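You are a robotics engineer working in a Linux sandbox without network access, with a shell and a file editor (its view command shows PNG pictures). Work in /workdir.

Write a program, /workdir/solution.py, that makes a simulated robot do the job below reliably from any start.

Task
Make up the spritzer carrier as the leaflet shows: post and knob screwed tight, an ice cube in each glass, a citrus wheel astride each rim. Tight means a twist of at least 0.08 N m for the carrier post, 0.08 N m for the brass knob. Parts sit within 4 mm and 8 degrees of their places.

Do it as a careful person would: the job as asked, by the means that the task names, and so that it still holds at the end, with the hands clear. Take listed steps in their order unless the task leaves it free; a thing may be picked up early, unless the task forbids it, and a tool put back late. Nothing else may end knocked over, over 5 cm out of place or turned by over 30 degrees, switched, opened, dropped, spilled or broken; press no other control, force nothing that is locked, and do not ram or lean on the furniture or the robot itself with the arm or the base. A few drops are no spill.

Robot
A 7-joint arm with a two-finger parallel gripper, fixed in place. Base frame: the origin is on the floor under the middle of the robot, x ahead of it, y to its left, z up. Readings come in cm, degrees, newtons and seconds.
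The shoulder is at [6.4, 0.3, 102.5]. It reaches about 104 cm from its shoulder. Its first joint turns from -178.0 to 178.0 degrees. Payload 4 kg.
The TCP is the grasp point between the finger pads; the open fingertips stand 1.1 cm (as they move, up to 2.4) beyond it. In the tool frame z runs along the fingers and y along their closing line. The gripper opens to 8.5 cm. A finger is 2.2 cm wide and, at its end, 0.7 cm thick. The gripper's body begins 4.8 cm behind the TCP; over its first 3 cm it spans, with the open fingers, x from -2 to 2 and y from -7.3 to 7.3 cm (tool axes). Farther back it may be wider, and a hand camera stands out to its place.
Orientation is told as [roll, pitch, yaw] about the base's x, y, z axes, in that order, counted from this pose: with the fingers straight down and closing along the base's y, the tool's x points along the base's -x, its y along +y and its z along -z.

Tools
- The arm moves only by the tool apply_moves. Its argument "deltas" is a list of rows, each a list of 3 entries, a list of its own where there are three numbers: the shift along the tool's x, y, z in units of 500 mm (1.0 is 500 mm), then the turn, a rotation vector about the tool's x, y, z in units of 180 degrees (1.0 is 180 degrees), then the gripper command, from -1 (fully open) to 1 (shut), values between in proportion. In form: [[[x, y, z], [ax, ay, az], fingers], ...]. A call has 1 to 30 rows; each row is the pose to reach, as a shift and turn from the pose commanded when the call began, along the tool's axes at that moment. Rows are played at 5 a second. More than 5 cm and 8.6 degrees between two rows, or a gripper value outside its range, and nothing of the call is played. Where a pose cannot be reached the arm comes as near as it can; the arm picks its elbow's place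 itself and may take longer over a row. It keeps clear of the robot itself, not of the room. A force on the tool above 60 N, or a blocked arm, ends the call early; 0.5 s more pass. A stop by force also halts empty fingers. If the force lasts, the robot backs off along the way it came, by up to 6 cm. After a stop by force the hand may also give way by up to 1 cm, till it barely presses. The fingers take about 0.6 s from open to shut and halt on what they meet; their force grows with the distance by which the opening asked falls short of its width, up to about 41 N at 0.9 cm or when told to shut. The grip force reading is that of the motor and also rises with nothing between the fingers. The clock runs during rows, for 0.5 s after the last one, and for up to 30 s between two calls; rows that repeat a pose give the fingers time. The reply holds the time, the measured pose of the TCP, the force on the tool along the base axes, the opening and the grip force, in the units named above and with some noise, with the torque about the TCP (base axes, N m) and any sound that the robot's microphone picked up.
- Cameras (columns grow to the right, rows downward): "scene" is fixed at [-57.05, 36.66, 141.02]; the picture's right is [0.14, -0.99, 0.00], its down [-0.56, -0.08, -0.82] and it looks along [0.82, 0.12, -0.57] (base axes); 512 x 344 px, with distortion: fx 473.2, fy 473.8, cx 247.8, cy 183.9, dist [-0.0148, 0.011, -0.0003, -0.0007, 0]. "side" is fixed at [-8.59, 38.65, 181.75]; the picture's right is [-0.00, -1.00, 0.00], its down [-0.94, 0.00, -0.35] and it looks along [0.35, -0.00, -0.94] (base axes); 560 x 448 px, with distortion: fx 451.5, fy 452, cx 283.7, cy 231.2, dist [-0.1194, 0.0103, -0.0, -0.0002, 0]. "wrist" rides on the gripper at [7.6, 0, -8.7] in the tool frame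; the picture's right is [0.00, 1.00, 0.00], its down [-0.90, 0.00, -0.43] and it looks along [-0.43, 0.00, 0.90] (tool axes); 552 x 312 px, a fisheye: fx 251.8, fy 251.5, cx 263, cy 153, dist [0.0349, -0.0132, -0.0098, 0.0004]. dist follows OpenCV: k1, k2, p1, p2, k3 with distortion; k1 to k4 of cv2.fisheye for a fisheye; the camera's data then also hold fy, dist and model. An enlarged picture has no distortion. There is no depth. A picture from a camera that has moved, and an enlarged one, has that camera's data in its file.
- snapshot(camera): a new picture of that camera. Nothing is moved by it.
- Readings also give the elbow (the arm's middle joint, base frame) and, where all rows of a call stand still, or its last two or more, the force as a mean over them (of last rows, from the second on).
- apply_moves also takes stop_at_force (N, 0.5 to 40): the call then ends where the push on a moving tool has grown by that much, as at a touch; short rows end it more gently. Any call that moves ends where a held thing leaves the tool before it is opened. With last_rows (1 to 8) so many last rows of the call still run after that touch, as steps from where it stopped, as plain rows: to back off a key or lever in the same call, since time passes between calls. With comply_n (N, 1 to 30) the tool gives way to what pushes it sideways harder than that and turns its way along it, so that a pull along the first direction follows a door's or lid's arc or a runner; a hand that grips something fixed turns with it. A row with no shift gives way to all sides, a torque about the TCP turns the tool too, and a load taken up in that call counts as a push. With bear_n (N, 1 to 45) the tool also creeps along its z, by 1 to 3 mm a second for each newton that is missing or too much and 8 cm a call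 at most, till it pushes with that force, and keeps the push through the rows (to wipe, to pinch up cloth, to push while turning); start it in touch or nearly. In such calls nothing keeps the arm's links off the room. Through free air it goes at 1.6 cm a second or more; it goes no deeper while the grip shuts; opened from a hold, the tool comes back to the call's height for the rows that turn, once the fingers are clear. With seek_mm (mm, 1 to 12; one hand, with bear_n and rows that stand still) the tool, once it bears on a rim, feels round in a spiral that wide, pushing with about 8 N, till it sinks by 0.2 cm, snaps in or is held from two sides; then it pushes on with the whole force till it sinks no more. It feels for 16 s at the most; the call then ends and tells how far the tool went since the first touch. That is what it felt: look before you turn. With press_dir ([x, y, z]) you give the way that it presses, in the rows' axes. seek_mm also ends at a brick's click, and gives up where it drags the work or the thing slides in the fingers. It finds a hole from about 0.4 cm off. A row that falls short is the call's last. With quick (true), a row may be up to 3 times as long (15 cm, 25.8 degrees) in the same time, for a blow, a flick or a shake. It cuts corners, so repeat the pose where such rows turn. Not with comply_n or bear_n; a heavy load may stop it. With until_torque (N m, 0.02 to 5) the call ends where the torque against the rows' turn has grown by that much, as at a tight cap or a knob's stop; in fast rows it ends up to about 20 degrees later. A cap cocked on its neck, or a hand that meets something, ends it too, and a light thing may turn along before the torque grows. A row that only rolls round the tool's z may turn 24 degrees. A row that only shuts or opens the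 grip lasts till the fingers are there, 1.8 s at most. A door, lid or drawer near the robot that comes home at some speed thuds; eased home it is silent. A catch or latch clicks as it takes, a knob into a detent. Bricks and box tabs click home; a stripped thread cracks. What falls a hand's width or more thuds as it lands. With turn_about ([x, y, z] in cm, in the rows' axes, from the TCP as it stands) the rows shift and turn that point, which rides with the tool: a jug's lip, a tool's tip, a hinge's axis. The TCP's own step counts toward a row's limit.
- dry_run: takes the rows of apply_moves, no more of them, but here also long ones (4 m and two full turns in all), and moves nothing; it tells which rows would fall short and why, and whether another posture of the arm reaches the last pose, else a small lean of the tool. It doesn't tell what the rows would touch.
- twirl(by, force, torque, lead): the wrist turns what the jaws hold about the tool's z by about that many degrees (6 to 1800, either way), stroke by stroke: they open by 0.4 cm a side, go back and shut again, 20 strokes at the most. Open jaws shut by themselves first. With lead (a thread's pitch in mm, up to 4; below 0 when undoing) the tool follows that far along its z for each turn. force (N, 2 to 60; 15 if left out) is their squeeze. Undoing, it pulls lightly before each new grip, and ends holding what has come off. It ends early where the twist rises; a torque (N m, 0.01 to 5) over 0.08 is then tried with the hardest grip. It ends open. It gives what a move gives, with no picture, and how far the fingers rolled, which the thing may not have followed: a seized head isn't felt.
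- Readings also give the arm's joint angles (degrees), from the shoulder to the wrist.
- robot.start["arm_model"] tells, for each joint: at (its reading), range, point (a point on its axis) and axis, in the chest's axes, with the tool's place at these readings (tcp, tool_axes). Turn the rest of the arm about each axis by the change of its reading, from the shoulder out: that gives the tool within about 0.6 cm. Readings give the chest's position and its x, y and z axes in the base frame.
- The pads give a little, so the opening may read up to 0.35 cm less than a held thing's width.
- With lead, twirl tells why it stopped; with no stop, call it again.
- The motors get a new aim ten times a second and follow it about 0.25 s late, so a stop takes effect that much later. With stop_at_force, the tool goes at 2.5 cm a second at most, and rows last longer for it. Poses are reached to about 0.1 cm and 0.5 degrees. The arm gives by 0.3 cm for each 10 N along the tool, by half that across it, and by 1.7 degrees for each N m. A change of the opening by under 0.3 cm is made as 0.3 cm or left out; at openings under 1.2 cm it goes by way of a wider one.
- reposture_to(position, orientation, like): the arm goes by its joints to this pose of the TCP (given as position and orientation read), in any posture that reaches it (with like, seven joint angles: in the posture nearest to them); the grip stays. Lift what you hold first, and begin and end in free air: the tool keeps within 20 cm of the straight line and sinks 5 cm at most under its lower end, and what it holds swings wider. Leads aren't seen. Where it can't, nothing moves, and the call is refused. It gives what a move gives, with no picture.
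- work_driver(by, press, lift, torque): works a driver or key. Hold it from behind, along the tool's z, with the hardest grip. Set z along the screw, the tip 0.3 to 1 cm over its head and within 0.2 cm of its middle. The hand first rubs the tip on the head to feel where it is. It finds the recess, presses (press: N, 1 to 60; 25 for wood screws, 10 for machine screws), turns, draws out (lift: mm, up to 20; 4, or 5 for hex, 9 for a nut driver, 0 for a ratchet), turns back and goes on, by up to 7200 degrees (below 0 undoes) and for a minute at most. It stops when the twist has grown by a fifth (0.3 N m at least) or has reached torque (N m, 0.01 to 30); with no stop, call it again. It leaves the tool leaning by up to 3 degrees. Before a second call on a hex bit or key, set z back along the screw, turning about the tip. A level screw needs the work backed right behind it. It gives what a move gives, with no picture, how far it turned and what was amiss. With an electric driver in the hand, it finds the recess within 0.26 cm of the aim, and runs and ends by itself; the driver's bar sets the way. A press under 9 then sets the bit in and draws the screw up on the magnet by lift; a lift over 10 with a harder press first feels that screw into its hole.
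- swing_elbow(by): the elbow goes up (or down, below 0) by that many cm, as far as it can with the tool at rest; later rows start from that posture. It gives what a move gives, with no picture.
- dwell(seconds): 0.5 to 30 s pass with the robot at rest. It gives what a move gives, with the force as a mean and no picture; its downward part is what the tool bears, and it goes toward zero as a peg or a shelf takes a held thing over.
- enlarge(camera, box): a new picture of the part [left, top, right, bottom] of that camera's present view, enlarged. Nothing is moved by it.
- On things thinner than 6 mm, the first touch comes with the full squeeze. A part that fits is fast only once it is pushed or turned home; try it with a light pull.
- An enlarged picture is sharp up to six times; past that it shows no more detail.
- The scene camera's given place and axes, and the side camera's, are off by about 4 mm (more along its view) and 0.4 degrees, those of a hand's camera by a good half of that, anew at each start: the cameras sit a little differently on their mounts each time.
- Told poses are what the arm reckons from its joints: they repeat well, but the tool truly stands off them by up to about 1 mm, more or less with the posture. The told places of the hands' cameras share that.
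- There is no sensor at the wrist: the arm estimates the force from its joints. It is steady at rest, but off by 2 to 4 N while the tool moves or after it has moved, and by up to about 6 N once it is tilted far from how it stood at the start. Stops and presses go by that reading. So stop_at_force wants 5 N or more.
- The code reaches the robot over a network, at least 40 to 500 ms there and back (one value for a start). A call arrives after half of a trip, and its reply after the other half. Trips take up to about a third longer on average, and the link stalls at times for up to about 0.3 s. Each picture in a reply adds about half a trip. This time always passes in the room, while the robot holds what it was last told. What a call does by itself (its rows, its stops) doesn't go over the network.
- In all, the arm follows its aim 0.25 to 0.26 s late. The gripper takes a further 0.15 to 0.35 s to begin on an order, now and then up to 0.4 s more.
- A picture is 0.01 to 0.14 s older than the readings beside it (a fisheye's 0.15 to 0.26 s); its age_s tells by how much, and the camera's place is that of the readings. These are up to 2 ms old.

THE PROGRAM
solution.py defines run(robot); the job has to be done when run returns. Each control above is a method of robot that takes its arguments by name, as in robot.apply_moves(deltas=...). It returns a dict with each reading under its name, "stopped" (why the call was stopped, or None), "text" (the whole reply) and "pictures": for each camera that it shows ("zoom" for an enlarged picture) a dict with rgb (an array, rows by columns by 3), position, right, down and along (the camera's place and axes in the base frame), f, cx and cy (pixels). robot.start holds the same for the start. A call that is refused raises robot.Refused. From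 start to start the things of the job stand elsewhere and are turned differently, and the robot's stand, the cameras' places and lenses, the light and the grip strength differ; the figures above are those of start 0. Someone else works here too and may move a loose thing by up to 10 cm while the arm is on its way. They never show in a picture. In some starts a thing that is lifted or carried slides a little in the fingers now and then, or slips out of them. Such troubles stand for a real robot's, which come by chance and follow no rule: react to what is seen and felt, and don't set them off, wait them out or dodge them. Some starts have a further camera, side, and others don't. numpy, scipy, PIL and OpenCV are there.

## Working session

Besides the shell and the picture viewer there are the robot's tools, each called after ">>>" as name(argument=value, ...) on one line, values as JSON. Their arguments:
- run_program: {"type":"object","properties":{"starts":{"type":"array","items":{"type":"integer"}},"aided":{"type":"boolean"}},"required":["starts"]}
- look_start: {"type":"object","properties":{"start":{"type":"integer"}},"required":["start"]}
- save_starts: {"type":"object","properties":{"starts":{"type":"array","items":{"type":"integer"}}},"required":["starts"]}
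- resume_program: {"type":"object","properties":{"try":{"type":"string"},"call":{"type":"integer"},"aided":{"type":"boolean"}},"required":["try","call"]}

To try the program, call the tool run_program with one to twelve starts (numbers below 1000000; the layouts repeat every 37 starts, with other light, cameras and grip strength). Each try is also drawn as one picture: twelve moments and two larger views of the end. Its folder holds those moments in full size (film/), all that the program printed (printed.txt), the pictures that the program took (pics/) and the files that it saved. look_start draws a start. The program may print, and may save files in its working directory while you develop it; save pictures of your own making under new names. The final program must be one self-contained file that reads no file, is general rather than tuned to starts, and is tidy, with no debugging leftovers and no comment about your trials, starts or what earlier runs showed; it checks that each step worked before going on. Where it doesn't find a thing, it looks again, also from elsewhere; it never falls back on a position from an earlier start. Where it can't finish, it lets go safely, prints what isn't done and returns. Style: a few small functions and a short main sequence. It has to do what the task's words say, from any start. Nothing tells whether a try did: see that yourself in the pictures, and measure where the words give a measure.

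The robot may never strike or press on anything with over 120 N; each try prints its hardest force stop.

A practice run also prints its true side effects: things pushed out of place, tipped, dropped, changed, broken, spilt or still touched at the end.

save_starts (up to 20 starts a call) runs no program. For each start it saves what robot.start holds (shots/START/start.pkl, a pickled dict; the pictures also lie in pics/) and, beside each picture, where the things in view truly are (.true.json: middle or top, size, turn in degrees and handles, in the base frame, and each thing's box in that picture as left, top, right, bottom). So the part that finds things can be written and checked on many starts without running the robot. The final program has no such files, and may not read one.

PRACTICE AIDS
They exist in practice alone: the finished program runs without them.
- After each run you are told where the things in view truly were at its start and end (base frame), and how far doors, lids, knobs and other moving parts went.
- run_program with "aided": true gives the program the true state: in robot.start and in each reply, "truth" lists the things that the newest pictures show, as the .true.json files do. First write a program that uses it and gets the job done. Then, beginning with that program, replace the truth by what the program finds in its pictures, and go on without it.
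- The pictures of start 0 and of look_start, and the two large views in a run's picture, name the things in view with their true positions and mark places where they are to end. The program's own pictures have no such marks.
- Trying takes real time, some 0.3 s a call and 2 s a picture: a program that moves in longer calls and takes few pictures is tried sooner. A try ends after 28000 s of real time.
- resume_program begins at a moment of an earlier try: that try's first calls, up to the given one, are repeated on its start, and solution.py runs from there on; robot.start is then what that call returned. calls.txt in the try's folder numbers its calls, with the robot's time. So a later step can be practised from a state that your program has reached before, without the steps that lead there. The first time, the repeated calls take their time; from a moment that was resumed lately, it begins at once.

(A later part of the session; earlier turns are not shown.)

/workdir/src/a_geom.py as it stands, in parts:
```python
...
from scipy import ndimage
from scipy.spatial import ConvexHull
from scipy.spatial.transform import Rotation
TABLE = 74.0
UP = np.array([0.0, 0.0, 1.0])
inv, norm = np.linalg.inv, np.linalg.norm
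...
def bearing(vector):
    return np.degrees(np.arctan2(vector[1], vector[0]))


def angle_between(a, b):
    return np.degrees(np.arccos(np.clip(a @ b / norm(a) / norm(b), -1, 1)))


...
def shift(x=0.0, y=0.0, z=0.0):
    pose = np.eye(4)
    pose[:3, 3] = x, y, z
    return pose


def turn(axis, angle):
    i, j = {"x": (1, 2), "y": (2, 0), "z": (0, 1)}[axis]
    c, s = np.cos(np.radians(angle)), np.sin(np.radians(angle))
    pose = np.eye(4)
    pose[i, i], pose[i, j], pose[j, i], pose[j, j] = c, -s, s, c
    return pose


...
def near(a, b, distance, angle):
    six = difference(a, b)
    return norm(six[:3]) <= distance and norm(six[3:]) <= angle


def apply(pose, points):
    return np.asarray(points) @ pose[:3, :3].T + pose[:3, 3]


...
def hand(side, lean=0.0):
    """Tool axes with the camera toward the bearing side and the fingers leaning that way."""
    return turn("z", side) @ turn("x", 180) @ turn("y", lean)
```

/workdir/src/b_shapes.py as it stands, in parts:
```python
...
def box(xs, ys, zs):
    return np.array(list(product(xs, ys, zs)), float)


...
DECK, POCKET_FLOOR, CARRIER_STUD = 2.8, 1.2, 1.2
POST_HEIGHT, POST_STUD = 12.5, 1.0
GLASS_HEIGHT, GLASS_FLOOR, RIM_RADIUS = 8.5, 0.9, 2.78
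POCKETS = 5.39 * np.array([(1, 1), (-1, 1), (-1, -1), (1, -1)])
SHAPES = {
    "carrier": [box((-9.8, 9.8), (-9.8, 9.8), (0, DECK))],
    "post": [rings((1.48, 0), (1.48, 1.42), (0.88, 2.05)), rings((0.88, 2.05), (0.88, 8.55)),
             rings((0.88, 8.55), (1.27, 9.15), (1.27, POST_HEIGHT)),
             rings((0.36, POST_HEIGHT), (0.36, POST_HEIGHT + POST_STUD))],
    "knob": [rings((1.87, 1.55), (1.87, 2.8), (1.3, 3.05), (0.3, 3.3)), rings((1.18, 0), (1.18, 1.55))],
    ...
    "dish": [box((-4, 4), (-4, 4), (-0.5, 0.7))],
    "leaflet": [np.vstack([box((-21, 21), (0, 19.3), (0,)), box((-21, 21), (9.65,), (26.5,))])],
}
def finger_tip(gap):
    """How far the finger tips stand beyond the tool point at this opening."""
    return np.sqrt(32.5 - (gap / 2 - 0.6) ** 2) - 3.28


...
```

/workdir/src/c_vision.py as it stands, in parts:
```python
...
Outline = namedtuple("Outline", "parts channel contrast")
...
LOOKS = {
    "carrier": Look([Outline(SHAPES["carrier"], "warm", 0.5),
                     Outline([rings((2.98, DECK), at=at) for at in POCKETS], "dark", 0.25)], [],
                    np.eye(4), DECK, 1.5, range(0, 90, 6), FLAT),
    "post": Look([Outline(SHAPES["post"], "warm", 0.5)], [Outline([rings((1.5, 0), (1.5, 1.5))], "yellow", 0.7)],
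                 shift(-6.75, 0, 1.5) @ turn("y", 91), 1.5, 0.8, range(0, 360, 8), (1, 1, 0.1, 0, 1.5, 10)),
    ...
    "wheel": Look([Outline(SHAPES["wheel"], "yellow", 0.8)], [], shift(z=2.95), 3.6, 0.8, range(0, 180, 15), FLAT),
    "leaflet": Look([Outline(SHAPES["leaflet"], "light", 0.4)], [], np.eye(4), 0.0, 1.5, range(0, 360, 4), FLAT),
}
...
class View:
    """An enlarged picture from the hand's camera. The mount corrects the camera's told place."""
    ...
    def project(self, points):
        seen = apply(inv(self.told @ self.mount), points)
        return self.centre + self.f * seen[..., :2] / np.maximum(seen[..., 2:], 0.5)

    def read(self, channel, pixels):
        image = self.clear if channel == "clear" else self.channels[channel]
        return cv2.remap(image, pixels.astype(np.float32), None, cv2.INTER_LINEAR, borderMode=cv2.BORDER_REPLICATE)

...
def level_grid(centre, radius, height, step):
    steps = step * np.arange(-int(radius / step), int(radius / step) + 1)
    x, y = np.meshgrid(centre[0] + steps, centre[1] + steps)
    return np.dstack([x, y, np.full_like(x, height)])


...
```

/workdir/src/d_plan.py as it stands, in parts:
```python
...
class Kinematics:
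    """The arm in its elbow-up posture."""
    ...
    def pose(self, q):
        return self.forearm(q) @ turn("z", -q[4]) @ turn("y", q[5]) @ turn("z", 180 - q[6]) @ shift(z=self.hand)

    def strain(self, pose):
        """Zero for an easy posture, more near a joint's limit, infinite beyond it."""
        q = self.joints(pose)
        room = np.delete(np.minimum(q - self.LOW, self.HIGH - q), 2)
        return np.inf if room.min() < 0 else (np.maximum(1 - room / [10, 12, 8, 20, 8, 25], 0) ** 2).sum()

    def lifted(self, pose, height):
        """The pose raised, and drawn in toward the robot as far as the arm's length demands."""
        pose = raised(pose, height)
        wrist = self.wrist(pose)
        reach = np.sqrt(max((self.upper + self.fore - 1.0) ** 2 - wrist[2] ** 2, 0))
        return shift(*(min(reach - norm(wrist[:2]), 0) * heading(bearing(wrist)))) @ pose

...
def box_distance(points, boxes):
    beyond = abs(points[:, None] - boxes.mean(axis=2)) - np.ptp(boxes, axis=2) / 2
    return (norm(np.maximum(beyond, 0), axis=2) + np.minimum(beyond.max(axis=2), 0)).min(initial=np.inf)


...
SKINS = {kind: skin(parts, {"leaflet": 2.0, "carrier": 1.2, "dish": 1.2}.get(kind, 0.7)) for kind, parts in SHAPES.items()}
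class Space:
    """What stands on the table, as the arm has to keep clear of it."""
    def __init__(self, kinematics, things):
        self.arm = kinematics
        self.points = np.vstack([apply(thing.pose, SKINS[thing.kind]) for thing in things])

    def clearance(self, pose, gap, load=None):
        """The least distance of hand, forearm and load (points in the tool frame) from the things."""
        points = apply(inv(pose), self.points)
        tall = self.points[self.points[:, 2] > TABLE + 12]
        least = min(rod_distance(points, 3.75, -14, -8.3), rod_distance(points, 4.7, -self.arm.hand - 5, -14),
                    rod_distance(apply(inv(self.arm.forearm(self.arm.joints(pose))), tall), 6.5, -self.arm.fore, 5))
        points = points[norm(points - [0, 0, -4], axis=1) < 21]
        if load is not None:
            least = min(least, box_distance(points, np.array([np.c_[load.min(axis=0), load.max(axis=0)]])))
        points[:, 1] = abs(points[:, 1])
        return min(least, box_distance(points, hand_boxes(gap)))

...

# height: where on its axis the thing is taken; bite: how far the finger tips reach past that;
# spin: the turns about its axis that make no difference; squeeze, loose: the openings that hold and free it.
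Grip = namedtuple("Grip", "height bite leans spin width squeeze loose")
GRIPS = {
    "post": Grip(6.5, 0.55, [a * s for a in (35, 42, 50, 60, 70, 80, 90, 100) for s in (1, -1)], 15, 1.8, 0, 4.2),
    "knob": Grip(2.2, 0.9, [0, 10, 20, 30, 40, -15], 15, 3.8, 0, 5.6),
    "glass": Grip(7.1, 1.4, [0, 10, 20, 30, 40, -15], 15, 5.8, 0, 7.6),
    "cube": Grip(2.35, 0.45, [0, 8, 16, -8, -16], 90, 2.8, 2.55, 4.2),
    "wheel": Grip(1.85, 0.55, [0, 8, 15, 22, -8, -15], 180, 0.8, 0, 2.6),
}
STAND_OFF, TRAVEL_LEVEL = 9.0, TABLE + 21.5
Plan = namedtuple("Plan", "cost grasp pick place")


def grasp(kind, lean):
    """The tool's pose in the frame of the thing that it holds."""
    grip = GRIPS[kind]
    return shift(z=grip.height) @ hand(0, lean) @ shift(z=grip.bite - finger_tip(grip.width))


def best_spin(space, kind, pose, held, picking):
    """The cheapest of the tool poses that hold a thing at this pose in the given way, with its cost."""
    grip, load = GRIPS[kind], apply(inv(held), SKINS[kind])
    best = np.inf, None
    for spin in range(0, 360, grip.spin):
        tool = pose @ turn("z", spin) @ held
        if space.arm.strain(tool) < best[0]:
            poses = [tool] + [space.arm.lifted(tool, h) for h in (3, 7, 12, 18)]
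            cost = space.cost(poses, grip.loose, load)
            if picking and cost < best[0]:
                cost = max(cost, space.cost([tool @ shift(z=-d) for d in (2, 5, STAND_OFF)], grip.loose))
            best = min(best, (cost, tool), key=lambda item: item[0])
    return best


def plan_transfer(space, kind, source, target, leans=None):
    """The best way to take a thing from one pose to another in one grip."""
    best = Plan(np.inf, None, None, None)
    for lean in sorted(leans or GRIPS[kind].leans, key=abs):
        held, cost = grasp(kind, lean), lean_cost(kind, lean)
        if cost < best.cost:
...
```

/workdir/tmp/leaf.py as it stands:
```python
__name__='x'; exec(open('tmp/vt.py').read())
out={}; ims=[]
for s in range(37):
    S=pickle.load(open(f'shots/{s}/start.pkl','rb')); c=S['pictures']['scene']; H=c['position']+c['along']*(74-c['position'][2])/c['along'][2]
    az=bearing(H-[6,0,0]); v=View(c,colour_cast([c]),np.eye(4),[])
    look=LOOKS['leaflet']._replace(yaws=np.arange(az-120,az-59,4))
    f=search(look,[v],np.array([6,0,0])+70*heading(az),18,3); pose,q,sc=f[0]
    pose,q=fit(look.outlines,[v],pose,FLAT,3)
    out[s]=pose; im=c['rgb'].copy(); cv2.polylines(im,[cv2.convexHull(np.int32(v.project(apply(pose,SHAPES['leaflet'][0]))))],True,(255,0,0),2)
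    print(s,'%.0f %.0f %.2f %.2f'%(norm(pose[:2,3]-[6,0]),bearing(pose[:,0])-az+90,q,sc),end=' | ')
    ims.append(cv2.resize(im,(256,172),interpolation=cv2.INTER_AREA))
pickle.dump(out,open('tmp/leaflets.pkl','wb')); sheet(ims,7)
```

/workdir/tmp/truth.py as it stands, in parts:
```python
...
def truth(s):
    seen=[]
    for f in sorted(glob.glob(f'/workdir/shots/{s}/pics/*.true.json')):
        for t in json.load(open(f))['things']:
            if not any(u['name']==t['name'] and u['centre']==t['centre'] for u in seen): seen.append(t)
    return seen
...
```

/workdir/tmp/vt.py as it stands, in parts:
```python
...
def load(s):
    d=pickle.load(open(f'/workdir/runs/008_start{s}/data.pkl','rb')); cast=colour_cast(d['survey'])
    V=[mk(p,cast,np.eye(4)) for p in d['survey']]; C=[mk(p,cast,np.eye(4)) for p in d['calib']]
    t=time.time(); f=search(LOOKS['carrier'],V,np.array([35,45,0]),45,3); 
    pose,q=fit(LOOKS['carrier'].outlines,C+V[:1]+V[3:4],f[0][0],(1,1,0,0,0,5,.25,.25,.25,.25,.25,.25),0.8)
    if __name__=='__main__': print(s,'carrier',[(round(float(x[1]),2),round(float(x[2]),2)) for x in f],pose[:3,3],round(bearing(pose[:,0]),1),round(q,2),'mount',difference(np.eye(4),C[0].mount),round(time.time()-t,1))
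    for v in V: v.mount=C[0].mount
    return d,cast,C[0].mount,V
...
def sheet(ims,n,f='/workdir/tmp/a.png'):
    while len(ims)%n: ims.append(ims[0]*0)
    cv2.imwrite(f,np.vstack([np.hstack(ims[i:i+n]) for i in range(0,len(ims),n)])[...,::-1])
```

View /workdir/tmp/a.png

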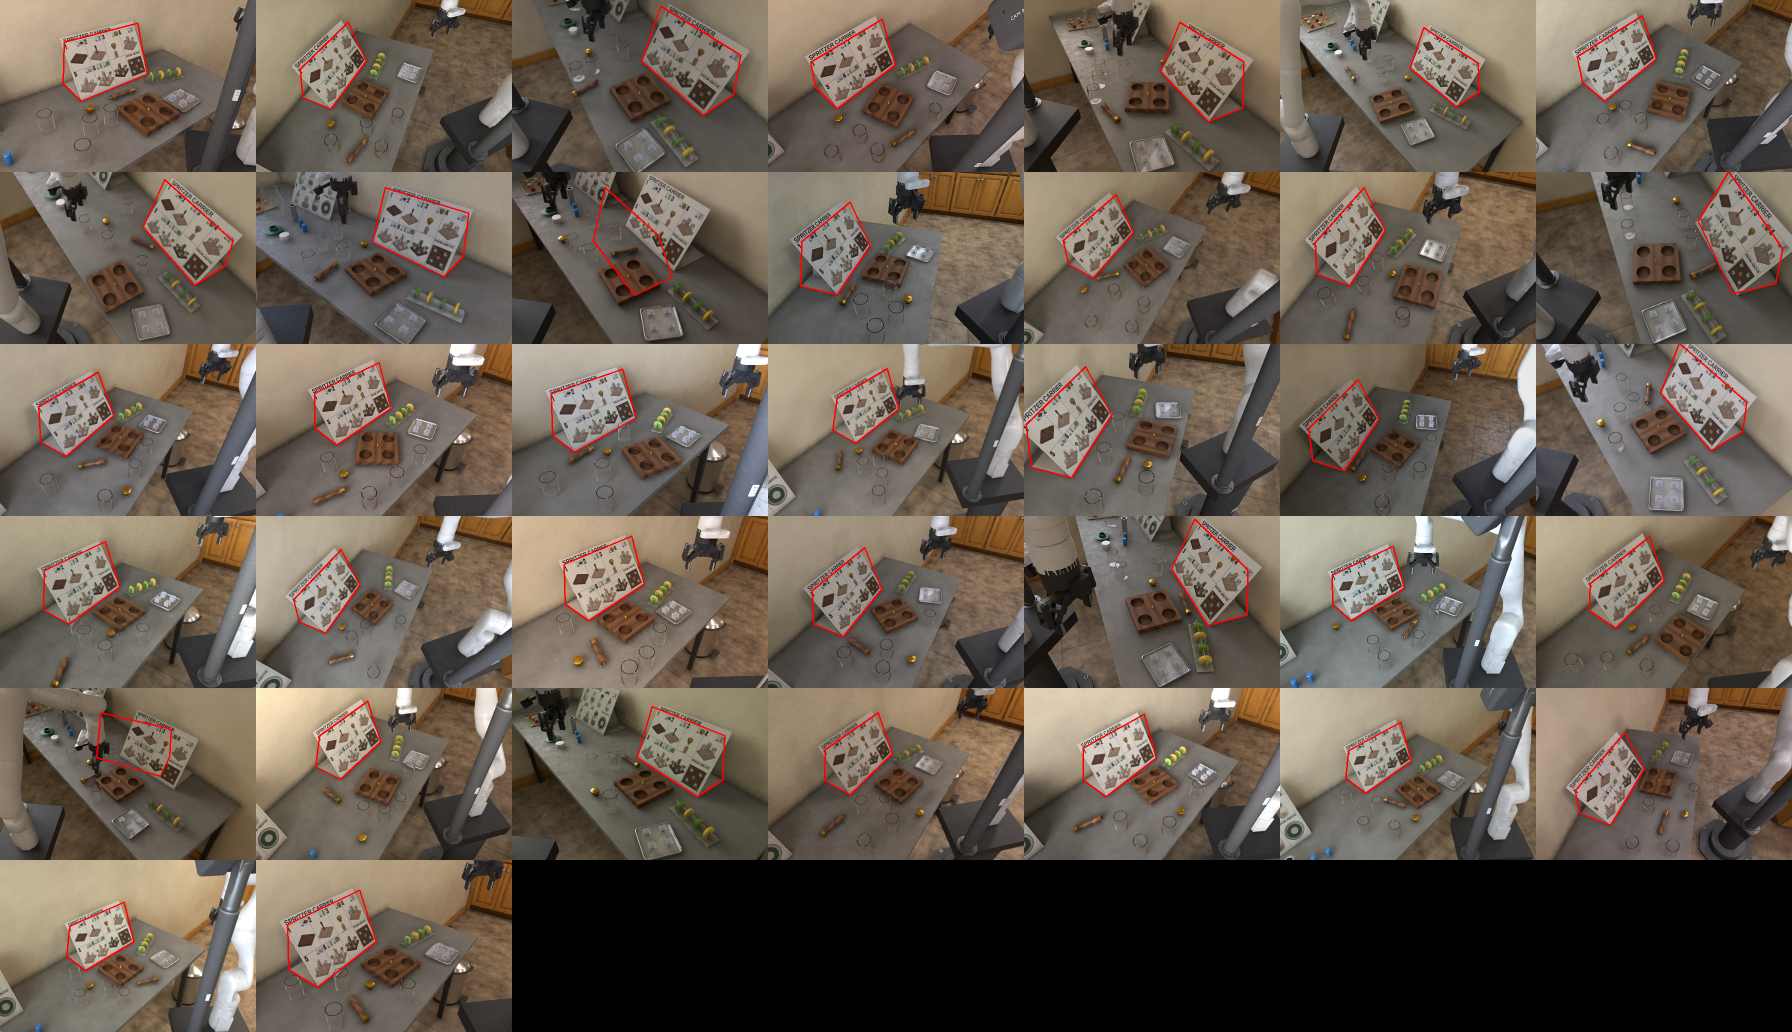

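```bash
cd /workdir; cat > tmp/t.py <<'E'
__name__='x'; exec(open('tmp/vt.py').read())
ims=[]
for s in (2,4,8):
    S=pickle.load(open(f'shots/{s}/start.pkl','rb')); c=S['pictures']['scene']; v=View(c,[0,0],np.eye(4),[])
    t=[t for t in truth(s) if t['name']=='leaflet'][0]; P=shift(*t['centre'][:2],74)@turn('z',t['yaw'])@shift(y=-9.65)
    im=cv2.resize(c['rgb'],None,fx=2,fy=2,interpolation=cv2.INTER_CUBIC)
    for y,z,col in ((0,0,(255,0,0)),(9.65,26.5,(255,0,0)),(14,26.5,(0,255,0)),(19.3,26.5,(0,0,255)),(19.3,0,(255,255,0))):
        for u in v.project(apply(P,[[-21,y,z],[21,y,z]])): cv2.circle(im,tuple(np.int32(2*u+0.5)),3,col,-1)
    ims.append(im[:520,424:])
sheet(ims,3)
E
python3 tmp/t.py
```

```text
(no output)
```

View /workdir/tmp/a.png

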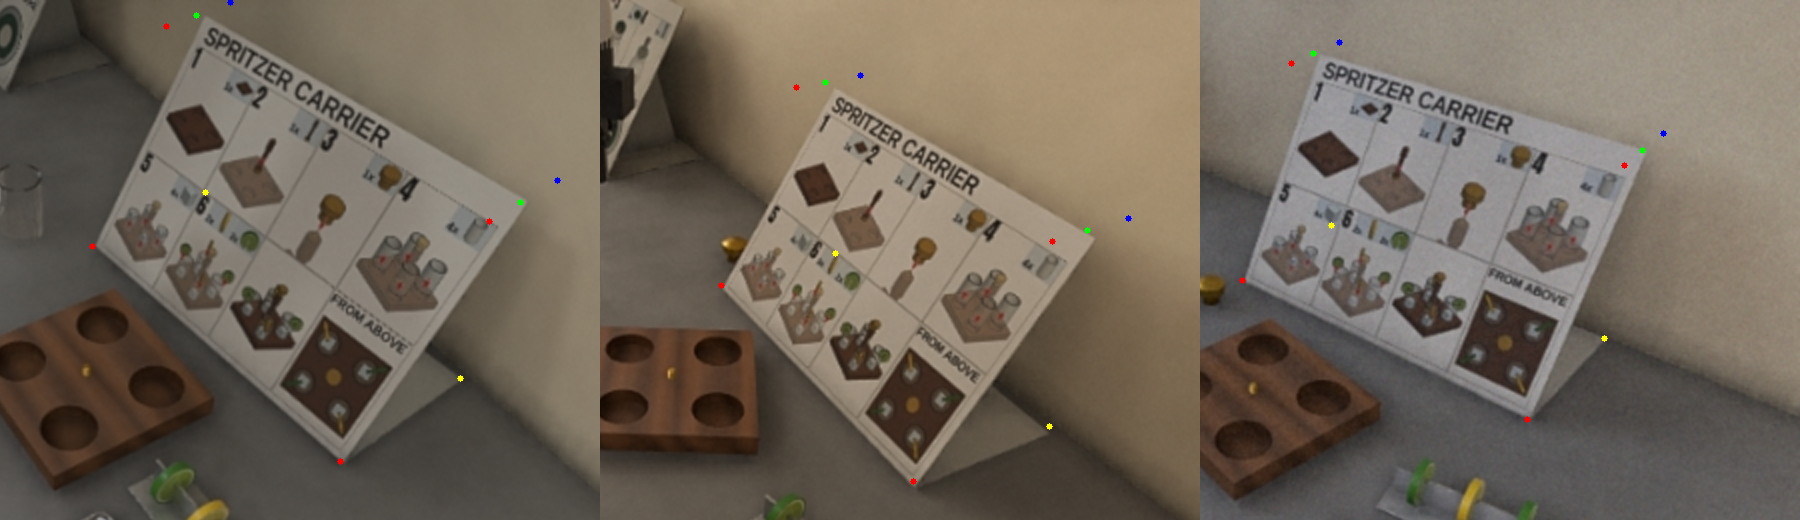

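```bash
cd /workdir; python3 - <<'E'
p='/workdir/src/b_shapes.py'; s=open(p).read()
s=s.replace("[np.vstack([box((-21, 21), (0, 19.3), (0,)), box((-21, 21), (9.65,), (26.5,))])]","[np.vstack([box((-21, 21), (0, 0.5), (0,)), box((-21, 21), (14.3, 14.8), (26.5,))]),\n                box((-21, 21), (0, 19.3), (0, 0.3))]"); open(p,'w').write(s)
p='/workdir/src/c_vision.py'; s=open(p).read()
s=s.replace('Outline(SHAPES["leaflet"], "light"','Outline(SHAPES["leaflet"][:1], "light"'); open(p,'w').write(s)
E
python3 tmp/leaf.py
cat > tmp/pt.py <<'E'
__name__='x'; exec(open('/workdir/tmp/vt.py').read()); exec(compile(open('/workdir/src/d_plan.py').read(),'d_plan','exec'))
Thing=namedtuple('Thing','kind pose colour',defaults=[None])
L=pickle.load(open('/workdir/tmp/leaflets.pkl','rb'))
def world(s):
    T=truth(s); W=[]
    for t in T:
        k=[k for k in ('post','knob','glass','cube','wheel','carrier') if k in t['name']]
        if not k: continue
        k=k[0]; P=shift(*t['centre'][:2],74)@turn('z',t['yaw'])@LOOKS[k].rest
        W.append(Thing(k,P,t['name'].split()[0] if k=='wheel' else None))
        if k=='wheel': W.append(Thing('rack',P))
        if k=='cube': W.append(Thing('dish',P))
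    car=[t for t in W if t.kind=='carrier'][0]
    if min(apply(inv(L[s]),[t.pose[:3,3] for t in W if t.kind!='glass'])[:,1]*-1)>-8 and s not in (9,28): W.append(Thing('leaflet',L[s]))
    return W,car
def slots(car,K):
    ps=sorted(range(4),key=lambda i:-norm(apply(car.pose,[*POCKETS[i],0])-K.shoulder))
    S=[('post',shift(z=DECK),None),('knob',shift(z=DECK+POST_HEIGHT),None)]
    S+=[('glass',shift(*POCKETS[i],POCKET_FLOOR),None) for i in ps]
    S+=[('cube',shift(*POCKETS[i],POCKET_FLOOR+GLASS_HEIGHT-2.3),None) for i in ps]
    S+=[('wheel',shift(*POCKETS[i],POCKET_FLOOR+GLASS_HEIGHT-0.7)@turn('z',45+90*i)@shift(RIM_RADIUS),'lime' if i%2==0 else 'lemon') for i in ps]
    return S
if len(sys.argv)>1:
  for s in eval(sys.argv[1]):
    K=Kinematics(pickle.load(open(f'shots/{s}/start.pkl','rb'))); W,car=world(s); t0=time.time(); out=[]
    for k,rel,col in slots(car,K):
        target=car.pose@rel; opts=[]
        for t in W:
            if t.kind==k and t.colour==col:
                sp=Space(K,[u for u in W if u is not t and not(k=='cube' and u.kind=='pglass' and 0)])
                opts.append((plan_transfer(sp,k,t.pose,target,[0] if k=='knob' else None),t))
        if not opts: out.append(k[0]+'?'); continue
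        p,t=min(opts,key=lambda o:o[0].cost)
        out.append(k[0]+('XXX' if p.cost==np.inf else '%.0f/%.1f'%(np.degrees(np.arctan2(p.grasp[0,2],-p.grasp[2,2])),p.cost)))
        W=[u for u in W if u is not t]
        if k!='cube': W.append(Thing(k,target,'placed'))
    print(s,*out,'t%.0f'%(time.time()-t0),flush=True)
E
echo; (OMP_NUM_THREADS=1 python3 tmp/pt.py 'range(0,19)' > tmp/o1.txt &  OMP_NUM_THREADS=1 python3 tmp/pt.py 'range(19,37)' > tmp/o2.txt; wait); cat tmp/o1.txt tmp/o2.txt
```

```text
0 62 -29 0.24 0.39 | 1 80 -7 0.95 0.65 | 2 67 4 0.95 0.58 | 3 66 -3 0.96 0.58 | 4 71 -6 0.44 0.40 | 5 76 -3 0.94 0.56 | 6 72 -13 0.94 0.62 | 7 71 -3 0.96 0.57 | 8 61 -14 0.39 0.56 | 9 85 21 0.18 0.56 | 10 75 11 0.86 0.70 | 11 75 2 0.93 0.61 | 12 77 -3 0.95 0.51 | 13 76 -14 0.95 0.55 | 14 71 3 0.95 0.63 | 15 75 3 0.91 0.56 | 16 76 10 0.92 0.39 | 17 71 -11 0.90 0.61 | 18 74 7 0.29 0.47 | 19 76 7 0.94 0.67 | 20 75 3 0.96 0.54 | 21 71 -4 0.92 0.48 | 22 76 5 0.95 0.54 | 23 75 7 0.94 0.56 | 24 76 -0 0.94 0.55 | 25 76 -1 0.90 0.68 | 26 72 -2 0.94 0.67 | 27 74 10 0.95 0.57 | 28 65 -3 0.46 0.54 | 29 70 -10 0.95 0.64 | 30 81 -15 0.95 0.58 | 31 66 -4 0.95 0.61 | 32 66 -11 0.94 0.74 | 33 72 -3 0.94 0.60 | 34 74 -10 0.93 0.62 | 35 74 6 0.94 0.51 | 36 76 2 0.93 0.52 | 
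0 p-70/2.4 k0/0.1 g0/0.5 g0/0.5 g0/0.5 g-15/2.0 cXXX cXXX cXXX cXXX w0/4.7 w0/4.7 w8/5.0 wXXX t13
1 p90/3.0 kXXX gXXX g0/1.3 g0/0.5 g20/2.6 cXXX cXXX cXXX cXXX w15/8.0 w8/6.0 w8/5.3 w8/4.8 t11
2 pXXX k0/0.1 g0/0.5 g0/0.6 g0/0.5 g0/0.9 cXXX cXXX cXXX cXXX w0/4.7 w0/4.7 w0/4.7 w0/4.7 t15
3 p70/2.3 k0/0.2 g0/0.5 g0/0.5 g0/0.5 g-15/1.4 cXXX cXXX cXXX cXXX w0/4.7 w0/4.7 w0/4.7 w0/4.7 t13
4 p-80/2.5 kXXX g0/0.5 g0/0.5 g0/0.5 g0/0.8 cXXX cXXX cXXX cXXX w0/4.7 w0/4.7 w0/4.7 w8/5.0 t14
5 p-70/1.1 k0/0.5 g0/0.5 g0/0.5 g0/0.9 g10/1.5 cXXX cXXX cXXX cXXX w-8/4.8 w8/5.4 w22/6.3 w8/5.5 t14
6 p-60/1.4 kXXX g0/0.5 g0/0.5 g0/0.9 g-15/1.6 cXXX cXXX cXXX cXXX w0/4.7 w0/4.7 w0/4.7 w0/4.7 t14
7 p-50/0.0 k0/0.1 g0/0.5 g0/0.5 g0/0.6 g-15/2.0 cXXX cXXX cXXX cXXX w0/4.7 w0/4.7 w0/5.4 w0/5.6 t11
8 pXXX k0/0.1 g0/0.5 g0/0.5 g0/0.5 g10/1.4 cXXX cXXX cXXX cXXX w0/4.7 w0/4.7 w0/4.7 w0/4.7 t16
9 p80/2.0 k0/0.1 g0/0.5 g0/0.5 g10/1.4 g10/1.8 cXXX cXXX cXXX cXXX w0/5.0 w0/5.0 w8/5.1 w8/5.3 t12
10 p-50/0.7 k0/0.4 g0/0.5 g0/0.5 g0/0.5 g0/0.5 cXXX cXXX cXXX cXXX w0/5.1 w0/5.4 w8/5.0 w8/4.8 t11
11 p90/5.2 kXXX g0/0.5 g0/0.5 g0/0.5 g10/1.5 cXXX cXXX cXXX cXXX w0/4.7 w0/4.7 w8/5.0 w8/4.9 t11
12 pXXX k0/0.1 g0/0.5 g0/0.9 g-15/1.4 g30/4.0 cXXX cXXX cXXX cXXX w0/4.7 w0/4.7 w0/4.7 w0/4.7 t12
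13 p90/3.7 kXXX g0/0.5 g0/0.9 g0/0.9 g10/1.8 cXXX cXXX cXXX cXXX w0/4.7 w0/4.7 w0/4.7 w0/4.7 t15
14 p-50/0.6 k0/0.1 g0/0.5 g0/0.5 g0/0.5 g10/1.8 cXXX cXXX cXXX cXXX w0/4.7 w0/4.7 w8/4.9 w0/4.7 t13
15 p90/3.1 k0/0.1 g0/0.5 g0/0.5 g0/0.5 g10/1.4 cXXX cXXX cXXX cXXX w0/5.1 w8/4.9 w8/5.3 w8/4.8 t14
16 pXXX k0/0.1 g0/0.5 g0/0.5 g0/0.5 g10/1.5 cXXX cXXX cXXX cXXX w0/4.7 w8/4.9 w-15/5.7 w8/5.6 t14
17 p90/8.0 kXXX g0/0.5 g0/0.5 g0/0.5 g0/0.6 cXXX cXXX cXXX cXXX w0/4.7 w0/4.7 w0/4.7 w0/4.7 t13
18 pXXX k0/0.2 g0/0.5 g0/0.5 g0/0.8 g0/1.1 cXXX cXXX cXXX cXXX w0/4.7 w0/4.7 w0/5.4 w8/6.5 t15
19 p-50/1.3 k0/0.5 g0/0.5 g0/0.5 g0/0.5 g0/0.5 cXXX cXXX cXXX cXXX w0/5.1 w0/4.7 w8/5.3 w8/4.8 t12
20 p80/1.5 k0/1.1 g0/0.9 g0/0.9 g0/0.5 g0/0.9 cXXX cXXX cXXX cXXX w8/6.0 w0/5.4 w15/5.2 w8/5.3 t15
21 p-50/0.3 k0/0.1 g0/0.5 g0/0.5 g0/0.5 g-15/1.4 cXXX cXXX cXXX cXXX w0/5.0 w0/4.7 w0/4.7 w0/4.7 t13
22 p90/3.2 k0/0.7 g0/0.5 g0/0.5 g0/0.5 g0/0.5 cXXX cXXX cXXX cXXX w0/5.1 w0/5.1 w8/5.0 w8/5.4 t12
23 p-50/0.3 k0/1.2 g0/1.0 g0/0.9 g0/0.5 g20/2.6 cXXX cXXX cXXX cXXX w0/5.1 w0/5.1 w8/4.9 w8/5.3 t14
24 p90/3.7 k0/0.1 g0/0.9 g0/0.5 g0/0.5 g-15/2.0 cXXX cXXX cXXX cXXX w0/5.1 w0/4.7 w8/4.9 w8/5.0 t13
25 p90/3.9 k0/0.1 g0/0.5 g0/0.5 g0/0.9 g20/2.6 cXXX cXXX cXXX cXXX w8/5.9 w8/5.8 w8/5.3 w8/5.0 t13
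26 p80/4.1 kXXX g0/0.5 g0/0.5 g0/0.5 g0/0.5 cXXX cXXX cXXX cXXX w0/5.1 w0/4.7 w0/4.7 w0/4.7 t11
27 p-50/0.2 k0/0.1 g0/0.5 g0/0.5 g0/0.9 g20/2.9 cXXX cXXX cXXX cXXX w0/4.9 w0/4.7 w8/5.0 w-8/5.6 t14
28 p70/2.1 k0/0.1 g0/0.5 g0/0.5 g0/0.5 g0/0.9 cXXX cXXX cXXX cXXX w0/4.7 w0/4.7 w0/4.7 w8/4.9 t11
29 pXXX k0/0.1 g0/0.5 g0/0.5 g0/0.5 g0/0.5 cXXX cXXX cXXX cXXX w0/4.7 w0/4.7 w0/4.7 w0/4.7 t12
30 pXXX k0/1.2 g40/3.8 g0/1.7 g0/0.9 g30/3.4 cXXX cXXX cXXX cXXX w15/8.1 w8/6.0 w8/4.9 w8/4.8 t10
31 p-60/0.6 k0/0.6 g0/0.5 g0/0.5 g0/0.5 g0/0.5 cXXX cXXX cXXX cXXX w0/4.7 w0/4.7 w0/4.7 w0/4.7 t10
32 p-60/0.4 k0/0.4 g0/0.5 g0/0.5 g0/0.5 g0/1.1 cXXX cXXX cXXX cXXX w0/4.7 w0/4.7 w0/4.7 w0/4.7 t13
33 p-80/2.2 k0/0.1 g0/0.5 g0/0.5 g0/0.9 g30/3.5 cXXX cXXX cXXX cXXX w0/4.7 w0/4.7 w0/4.7 w0/4.7 t11
34 p-60/0.7 k0/0.1 g0/0.5 g0/0.5 g0/0.5 g-15/1.7 cXXX cXXX cXXX cXXX w0/5.1 w0/4.7 w0/4.7 w8/4.9 t12
35 p60/0.5 k0/0.4 g0/0.8 g0/0.5 g0/0.9 g20/2.6 cXXX cXXX cXXX cXXX w0/5.1 w0/5.4 w-15/5.8 w8/5.3 t14
36 p90/3.5 k0/0.1 g0/0.5 g0/0.9 g10/1.4 g30/4.8 cXXX cXXX cXXX cXXX w0/5.1 w0/4.7 w0/4.7 w0/4.7 t13
```

```bash
cd /workdir; python3 - <<'E'
p='/workdir/src/a_geom.py'; s=open(p).read(); open(p,'w').write(s.replace("import ConvexHull","import ConvexHull, KDTree"))
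p='/workdir/src/d_plan.py'; s=open(p).read()
s=s.replace('''for thing in things])
''','''for thing in things])
        self.tree = KDTree(self.points)
''',1)
s=s.replace('''            least = min(least, box_distance(points, np.array([np.c_[load.min(axis=0), load.max(axis=0)]])))
''','''            least = min(least, self.tree.query(apply(pose, load), distance_upper_bound=4)[0].min() - 0.5)
''')
s=s[:s.index('# height: where')]+'''# height: where on its axis the thing is taken; bite: how far the finger tips reach past that;
# spin: the turns about its axis that make no difference; squeeze, loose: the openings that hold and free it.
Grip = namedtuple("Grip", "height bite leans spin width squeeze loose")
GRIPS = {
    "post": Grip(6.5, 0.5, [a * s for a in (50, 60, 42, 70, 80, 90) for s in (1, -1)], 10, 1.8, 0, 3.2),
    "knob": Grip(2.2, 0.9, [0, 10, 20, 30, 40], 15, 3.8, 0, 5.6),
    "glass": Grip(7.1, 1.4, [0, 5, 10, 20, 30, 40], 15, 5.8, 0, 7.6),
    "cube": Grip(2.35, 0.45, [0, 5, 10, -5, -10, 16], 90, 2.8, 2.55, 4.2),
    "wheel": Grip(1.85, 0.55, [0, 5, 10, 16, 22, -8, -16], 180, 0.8, 0, 2.6),
}
STAND_OFF, TRAVEL_LEVEL, DETOUR_COST = 9.0, TABLE + 21.5, 2.0
Plan = namedtuple("Plan", "cost grasp pick target")
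NO_PLAN = Plan(np.inf, None, None, None)


def grasp(kind, lean):
    """The tool's pose in the frame of the thing that it holds."""
    grip = GRIPS[kind]
    return shift(z=grip.height) @ hand(0, lean) @ shift(z=grip.bite - finger_tip(grip.width))


def best_spin(space, kind, pose, held, picking=False):
    """The cost of the cheapest way to hold a thing at this pose in the given grasp, and the thing's pose for it."""
    grip, load = GRIPS[kind], apply(inv(held), SKINS[kind])
    lean = angle_between((pose @ held)[:3, 2], -UP)
    best = np.inf, None
    for spin in range(0, 360, grip.spin):
        spun = pose @ turn("z", spin)
        tool = spun @ held
        cost = (angle_between(tool[:3, 2], -UP) / 45) ** 2 + abs(tool[2, 1]) * 3
        if cost + space.arm.strain(tool) < best[0]:
            poses = [tool] + [space.arm.lifted(tool, h) for h in (3, 7, 12, 18)]
            fit_cost = space.cost(poses, grip.loose, load)
            if picking and cost + fit_cost < best[0]:
                fit_cost = max(fit_cost, space.cost([tool @ shift(z=-d) for d in (2, 5, STAND_OFF)], grip.loose))
            best = min(best, (cost + fit_cost, spun), key=lambda item: item[0])
    return best


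def plan_transfer(space, kind, source, target, leans):
    """The best way to take a thing from one pose to another in one grasp."""
    best = NO_PLAN
    for lean in leans:
        held = grasp(kind, lean)
        pick_cost, start = best_spin(space, kind, source, held, picking=True)
        if pick_cost < best.cost:
            place_cost, end = best_spin(space, kind, target, held)
            if pick_cost + place_cost < best.cost:
                best = Plan(pick_cost + place_cost, held, start @ held, end)
    return best


def free_spots(space, kind, area):
    """Resting poses on the table, inside the area's outline, that leave room round the thing."""
    grid = level_grid(area.mean(axis=0), 50, 1.0, 2.0).reshape(-1, 3)
    grid = grid[(grid @ ConvexHull(area[:, :2]).equations.T).max(axis=1) < -3] * [1, 1, 0]
    plan_view, spots = KDTree(space.points[:, :2]), []
    for point in grid:
        outward = point - space.arm.shoulder
        for yaw in (180, 140, 220) if kind == "post" else (0,):
            pose = shift(*point[:2], TABLE) @ turn("z", bearing(outward) + yaw) @ LOOKS[kind].rest
            room = plan_view.query(apply(pose, SKINS[kind][::5])[:, :2])[0].min()
            if room > 1.5:
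                spots.append((min(room, 7) - abs(norm(outward[:2]) - 56) / 5, pose))
    chosen = []
    for _, pose in sorted(spots, key=lambda spot: -spot[0]):
        if len(chosen) < 8 and not any(near(pose, other, 7, 30) for other in chosen):
            chosen.append(pose)
    return chosen


def plan_detour(space, kind, source, target, leans, area):
    """The first leg of the best way that puts the thing down on the table to take it anew."""
    best = NO_PLAN
    for spot in free_spots(space, kind, area):
        rest = DETOUR_COST + plan_transfer(space, kind, spot, target, leans[:4]).cost
        if rest < best.cost:
            first = plan_transfer(space, kind, source, spot, GRIPS[kind].leans)
            if first.cost + rest < best.cost:
                best = first._replace(cost=first.cost + rest)
    return best
'''
s=s.replace("    lean = angle_between((pose @ held)[:3, 2], -UP)\n","")
open(p,'w').write(s)
p='/workdir/tmp/pt.py'; s=open(p).read()
old=s[s.index("                sp=Space("):s.index("        W=[u for u in W if u is not t]")]
new='''                sp=Space(K,[u for u in W if norm(u.pose[:2,3]-t.pose[:2,3])>0.5 and not(k in('cube','wheel') and u.kind=='glass' and norm(u.pose[:2,3]-target[:2,3])<3.5)])
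                leans=[0] if k=='knob' else GRIPS[k].leans
                opts.append((plan_transfer(sp,k,t.pose,target,leans),t,sp))
        if not opts: out.append(k[0]+'?'); continue
        p,t,sp=min(opts,key=lambda o:o[0].cost); tag=k[0]
        if p.cost>4.5 and k in('post','knob','glass'):
            d=plan_detour(sp,k,t.pose,target,leans,area)
            if d.cost<p.cost+2: tag='(%.1f)'%p.cost+k[0].upper(); p=d
        out.append(tag+('XXX' if p.cost==np.inf else '%.0f/%.1f'%(np.degrees(np.arctan2(p.grasp[0,2],-p.grasp[2,2])),p.cost)))
'''
s=s.replace(old,new).replace("t0=time.time(); out=[]","t0=time.time(); out=[]; area=np.array([t.pose[:3,3] for t in W])").replace("s not in (9,28)","s not in (0,4,8,9,18,28)")
open(p,'w').write(s)
E
(OMP_NUM_THREADS=1 python3 tmp/pt.py 'range(0,19)' > tmp/o1.txt &  OMP_NUM_THREADS=1 python3 tmp/pt.py 'range(19,37)' > tmp/o2.txt; wait); cat tmp/o1.txt tmp/o2.txt | sed 's/[gcw]0\/[01]\.[0-9]/./g'
```

```text
0 p-60/2.3 k0/0.1 g5/0.3 g5/0.3 g5/0.3 g20/0.9 c-10/0.8 c10/0.8 c-10/0.9 c5/1.1 w5/2.3 w0/2.3 w5/2.3 w5/2.7 t13
1 (5.8)P90/5.1 (inf)K20/4.0 g5/4.6 g20/0.8 g5/0.3 g30/0.9 c5/2.8 c-10/1.1 c10/0.8 c5/0.9 w10/2.9 w5/2.7 w10/2.5 w10/2.4 t24
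2 pXXX k0/0.1 g5/0.3 g5/0.3 g5/0.5 g5/0.4 c-10/0.8 c10/0.8 c-5/0.8 c5/0.9 w0/2.3 w5/2.3 w5/2.3 w0/2.3 t22
3 p70/4.0 k0/0.2 g5/0.3 g5/0.3 g5/0.3 g10/0.8 c-10/0.8 c10/0.8 c-10/0.8 c-5/0.9 w5/2.3 w5/2.3 w5/2.3 w5/2.3 t16
4 (4.6)P-90/5.5 (inf)K20/2.5 g5/0.3 g5/0.3 g5/0.3 g10/0.5 c10/0.8 c-10/0.7 c-5/0.8 c5/0.9 w5/2.3 w5/2.3 w5/2.3 w10/2.5 t20
5 p-70/2.8 k0/0.5 g5/0.3 g5/0.3 g10/0.3 g10/0.5 c-10/0.8 c-10/0.8 c10/0.8 c-5/0.9 w5/2.3 w10/2.6 w-16/2.9 w-8/2.9 t17
6 p-60/3.3 (inf)K10/3.7 g5/0.3 g5/0.3 g5/0.3 g5/0.8 c-10/0.8 c10/0.8 c-10/0.8 c-5/0.9 w5/2.3 w5/2.3 w0/2.3 w5/2.3 t21
7 p-50/2.1 k0/0.1 g5/0.3 g5/0.3 g5/0.4 g20/0.8 c-10/0.8 c10/0.8 c-10/0.9 c10/1.0 w5/2.3 w5/2.3 w10/2.5 w5/2.6 t13
8 pXXX k0/0.1 g5/0.3 g5/0.3 g5/0.3 g10/0.5 c-10/0.8 c-10/0.8 c-10/0.8 c-5/0.9 w5/2.3 w5/2.3 w0/2.3 w0/2.3 t17
9 p80/3.9 k0/0.1 g5/0.3 g5/0.3 g10/0.3 g20/0.8 c10/0.8 c-10/0.8 c-10/0.8 c5/0.9 w5/2.4 w5/2.3 w10/2.5 w16/2.5 t13
10 p60/2.7 k0/0.4 g5/0.3 g5/0.3 g5/0.3 g5/0.4 c5/0.9 c10/0.8 c10/0.8 c5/0.9 w5/2.4 w5/2.3 w10/2.4 w5/2.3 t17
11 (7.2)P90/8.0 (inf)K20/2.9 g5/0.3 g5/0.3 g5/0.3 g10/0.5 c-10/0.8 c-10/0.8 c10/0.8 c5/0.9 w5/2.3 w0/2.3 w5/2.3 w5/2.3 t21
12 p-70/3.6 k0/0.1 g5/0.3 g5/0.3 g10/0.3 g30/1.6 c10/0.8 c-5/0.8 c-10/0.8 c5/0.9 w5/2.3 w5/2.3 w5/2.3 w0/2.3 t13
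13 (6.0)P90/4.3 (inf)K30/3.4 g5/0.3 g10/0.3 g10/0.3 g20/0.8 c-10/0.8 c10/0.8 c5/0.8 c5/0.9 w5/2.3 w5/2.3 w5/2.3 w0/2.3 t24
14 p-50/2.7 k0/0.1 g5/0.3 g5/0.3 g5/0.3 g20/0.8 c-5/0.8 c10/0.8 c5/0.8 c-5/0.9 w5/2.3 w5/2.3 w5/2.3 w0/2.3 t18
15 p80/3.8 k0/0.1 . g5/0.3 g5/0.3 g10/0.5 c5/1.4 c-10/0.8 c10/0.8 c-5/0.9 w10/2.5 w5/2.3 w10/2.3 w5/2.4 t17
16 p-70/3.6 k0/0.1 g5/0.3 g5/0.3 g5/0.3 g10/0.5 c10/0.8 c-10/0.8 c-10/0.8 c5/0.9 w5/2.3 w5/2.3 w10/2.7 w5/2.8 t18
17 (7.5)P-90/6.0 (inf)K10/2.2 g5/0.3 g5/0.3 g5/0.3 g5/0.4 c10/0.8 c-10/0.8 c10/0.8 c-5/0.9 w5/2.3 w5/2.3 w0/2.3 w0/2.3 t29
18 (inf)P-90/10.5 k0/0.2 g5/0.3 g5/0.3 g10/0.6 g5/0.9 c-10/0.8 c-5/0.8 c-10/1.0 c-10/1.6 w5/2.3 w0/2.3 w5/2.8 w10/3.0 t18
19 p-70/3.2 k0/0.5 g5/0.3 g5/0.3 g5/0.3 g5/0.4 c5/0.9 c10/0.8 c10/0.8 c5/0.9 w5/2.3 w5/2.3 w16/2.5 w10/2.4 t18
20 p70/3.4 k0/1.1 g5/0.6 g5/0.6 g5/0.3 g5/0.4 c10/1.2 c-10/1.2 c10/0.8 c5/0.9 w10/2.6 w10/2.5 w5/2.7 w10/2.7 t18
21 p-50/2.3 k0/0.1 g5/0.3 g5/0.3 g5/0.3 g10/0.5 c-10/0.8 c10/0.8 c10/0.8 c5/0.9 w5/2.3 w5/2.3 w5/2.3 w5/2.3 t17
22 (5.6)P90/4.7 k0/0.7 . g5/0.3 g5/0.3 g5/0.4 c-5/1.2 c10/0.8 c5/0.8 c5/0.9 w10/2.6 w5/2.3 w-8/2.4 w-8/2.8 t18
23 p-60/2.3 k0/1.2 . g5/0.7 g5/0.3 g30/0.9 c-10/1.2 c10/1.2 c10/0.8 c-5/0.9 w5/2.7 w5/2.7 w0/2.3 w10/2.4 t18
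24 (6.8)P90/5.6 k0/0.1 . g5/0.3 g5/0.3 g20/0.8 c5/1.5 c-10/0.8 c5/0.8 c-5/0.9 w10/2.5 w5/2.3 w0/2.3 w5/2.3 t16
25 (4.6)P-90/6.5 k0/0.1 g5/0.3 g5/0.3 g10/0.3 g30/0.9 c-10/0.8 c-10/0.8 c-5/0.8 c5/0.9 w10/2.5 w10/2.5 w10/2.4 w10/2.4 t17
26 (5.0)P-90/5.7 (inf)K20/2.9 g5/0.3 g5/0.3 g5/0.3 g5/0.4 c-5/1.3 c-10/0.8 c-10/0.8 c-5/0.9 w10/2.5 w5/2.3 w5/2.3 w5/2.3 t22
27 p-50/2.2 k0/0.1 g5/0.3 g5/0.3 g5/0.3 g30/0.9 c-10/0.8 c-10/0.8 c-10/0.8 c5/0.9 w5/2.3 w0/2.3 w10/2.6 w10/2.9 t15
28 p70/3.4 k0/0.1 g5/0.3 g5/0.3 g5/0.3 g5/0.4 c10/0.8 c10/0.8 c-10/0.8 c-5/0.9 w5/2.3 w5/2.3 w5/2.3 w-8/2.3 t15
29 (inf)P90/5.1 k0/0.1 g5/0.3 g5/0.3 g5/0.3 g5/0.4 c-10/0.8 c-10/0.8 c-10/0.9 c5/0.9 w5/2.3 w5/2.3 w5/2.3 w5/2.3 t18
30 pXXX k0/1.2 g40/3.4 g30/1.1 g5/0.3 g30/0.9 c5/2.8 c-10/1.2 c10/0.9 c5/0.8 w10/2.9 w5/2.7 w10/2.4 w5/2.3 t12
31 p-60/2.5 k0/0.6 g5/0.3 g5/0.3 g5/0.3 g5/0.4 c10/0.8 c-5/0.8 c-10/0.8 c5/0.9 w5/2.3 w5/2.3 w0/2.3 w0/2.3 t16
32 p-60/2.3 k0/0.4 g5/0.3 g5/0.3 g5/0.3 g10/0.6 c10/0.8 c-10/0.8 c-10/0.8 c5/0.9 w5/2.3 w5/2.3 w5/2.3 w5/2.3 t18
33 p-80/3.8 k0/0.1 g5/0.3 g5/0.3 g5/0.3 g30/0.9 c10/0.8 c10/0.8 c-10/0.8 c5/0.9 w0/2.3 w5/2.3 w5/2.3 w0/2.3 t17
34 p-60/2.6 k0/0.1 g5/0.3 g5/0.3 g5/0.3 g20/0.8 c10/0.8 c-10/0.8 c-10/0.8 c-5/0.9 w5/2.3 w5/2.3 w5/2.3 w5/2.3 t17
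35 p60/2.3 k0/0.4 g5/0.6 g5/0.3 g5/0.3 g30/0.9 c10/1.2 c-10/1.1 c10/0.8 c5/0.9 w10/2.5 w10/2.6 w10/2.8 w16/2.6 t15
36 p-70/3.8 k0/0.1 g5/0.3 g5/0.3 g10/0.3 g40/2.0 c-5/0.9 c-10/0.7 c10/0.8 c5/0.9 w5/2.3 w5/2.3 w5/2.3 w5/2.3 t14
```

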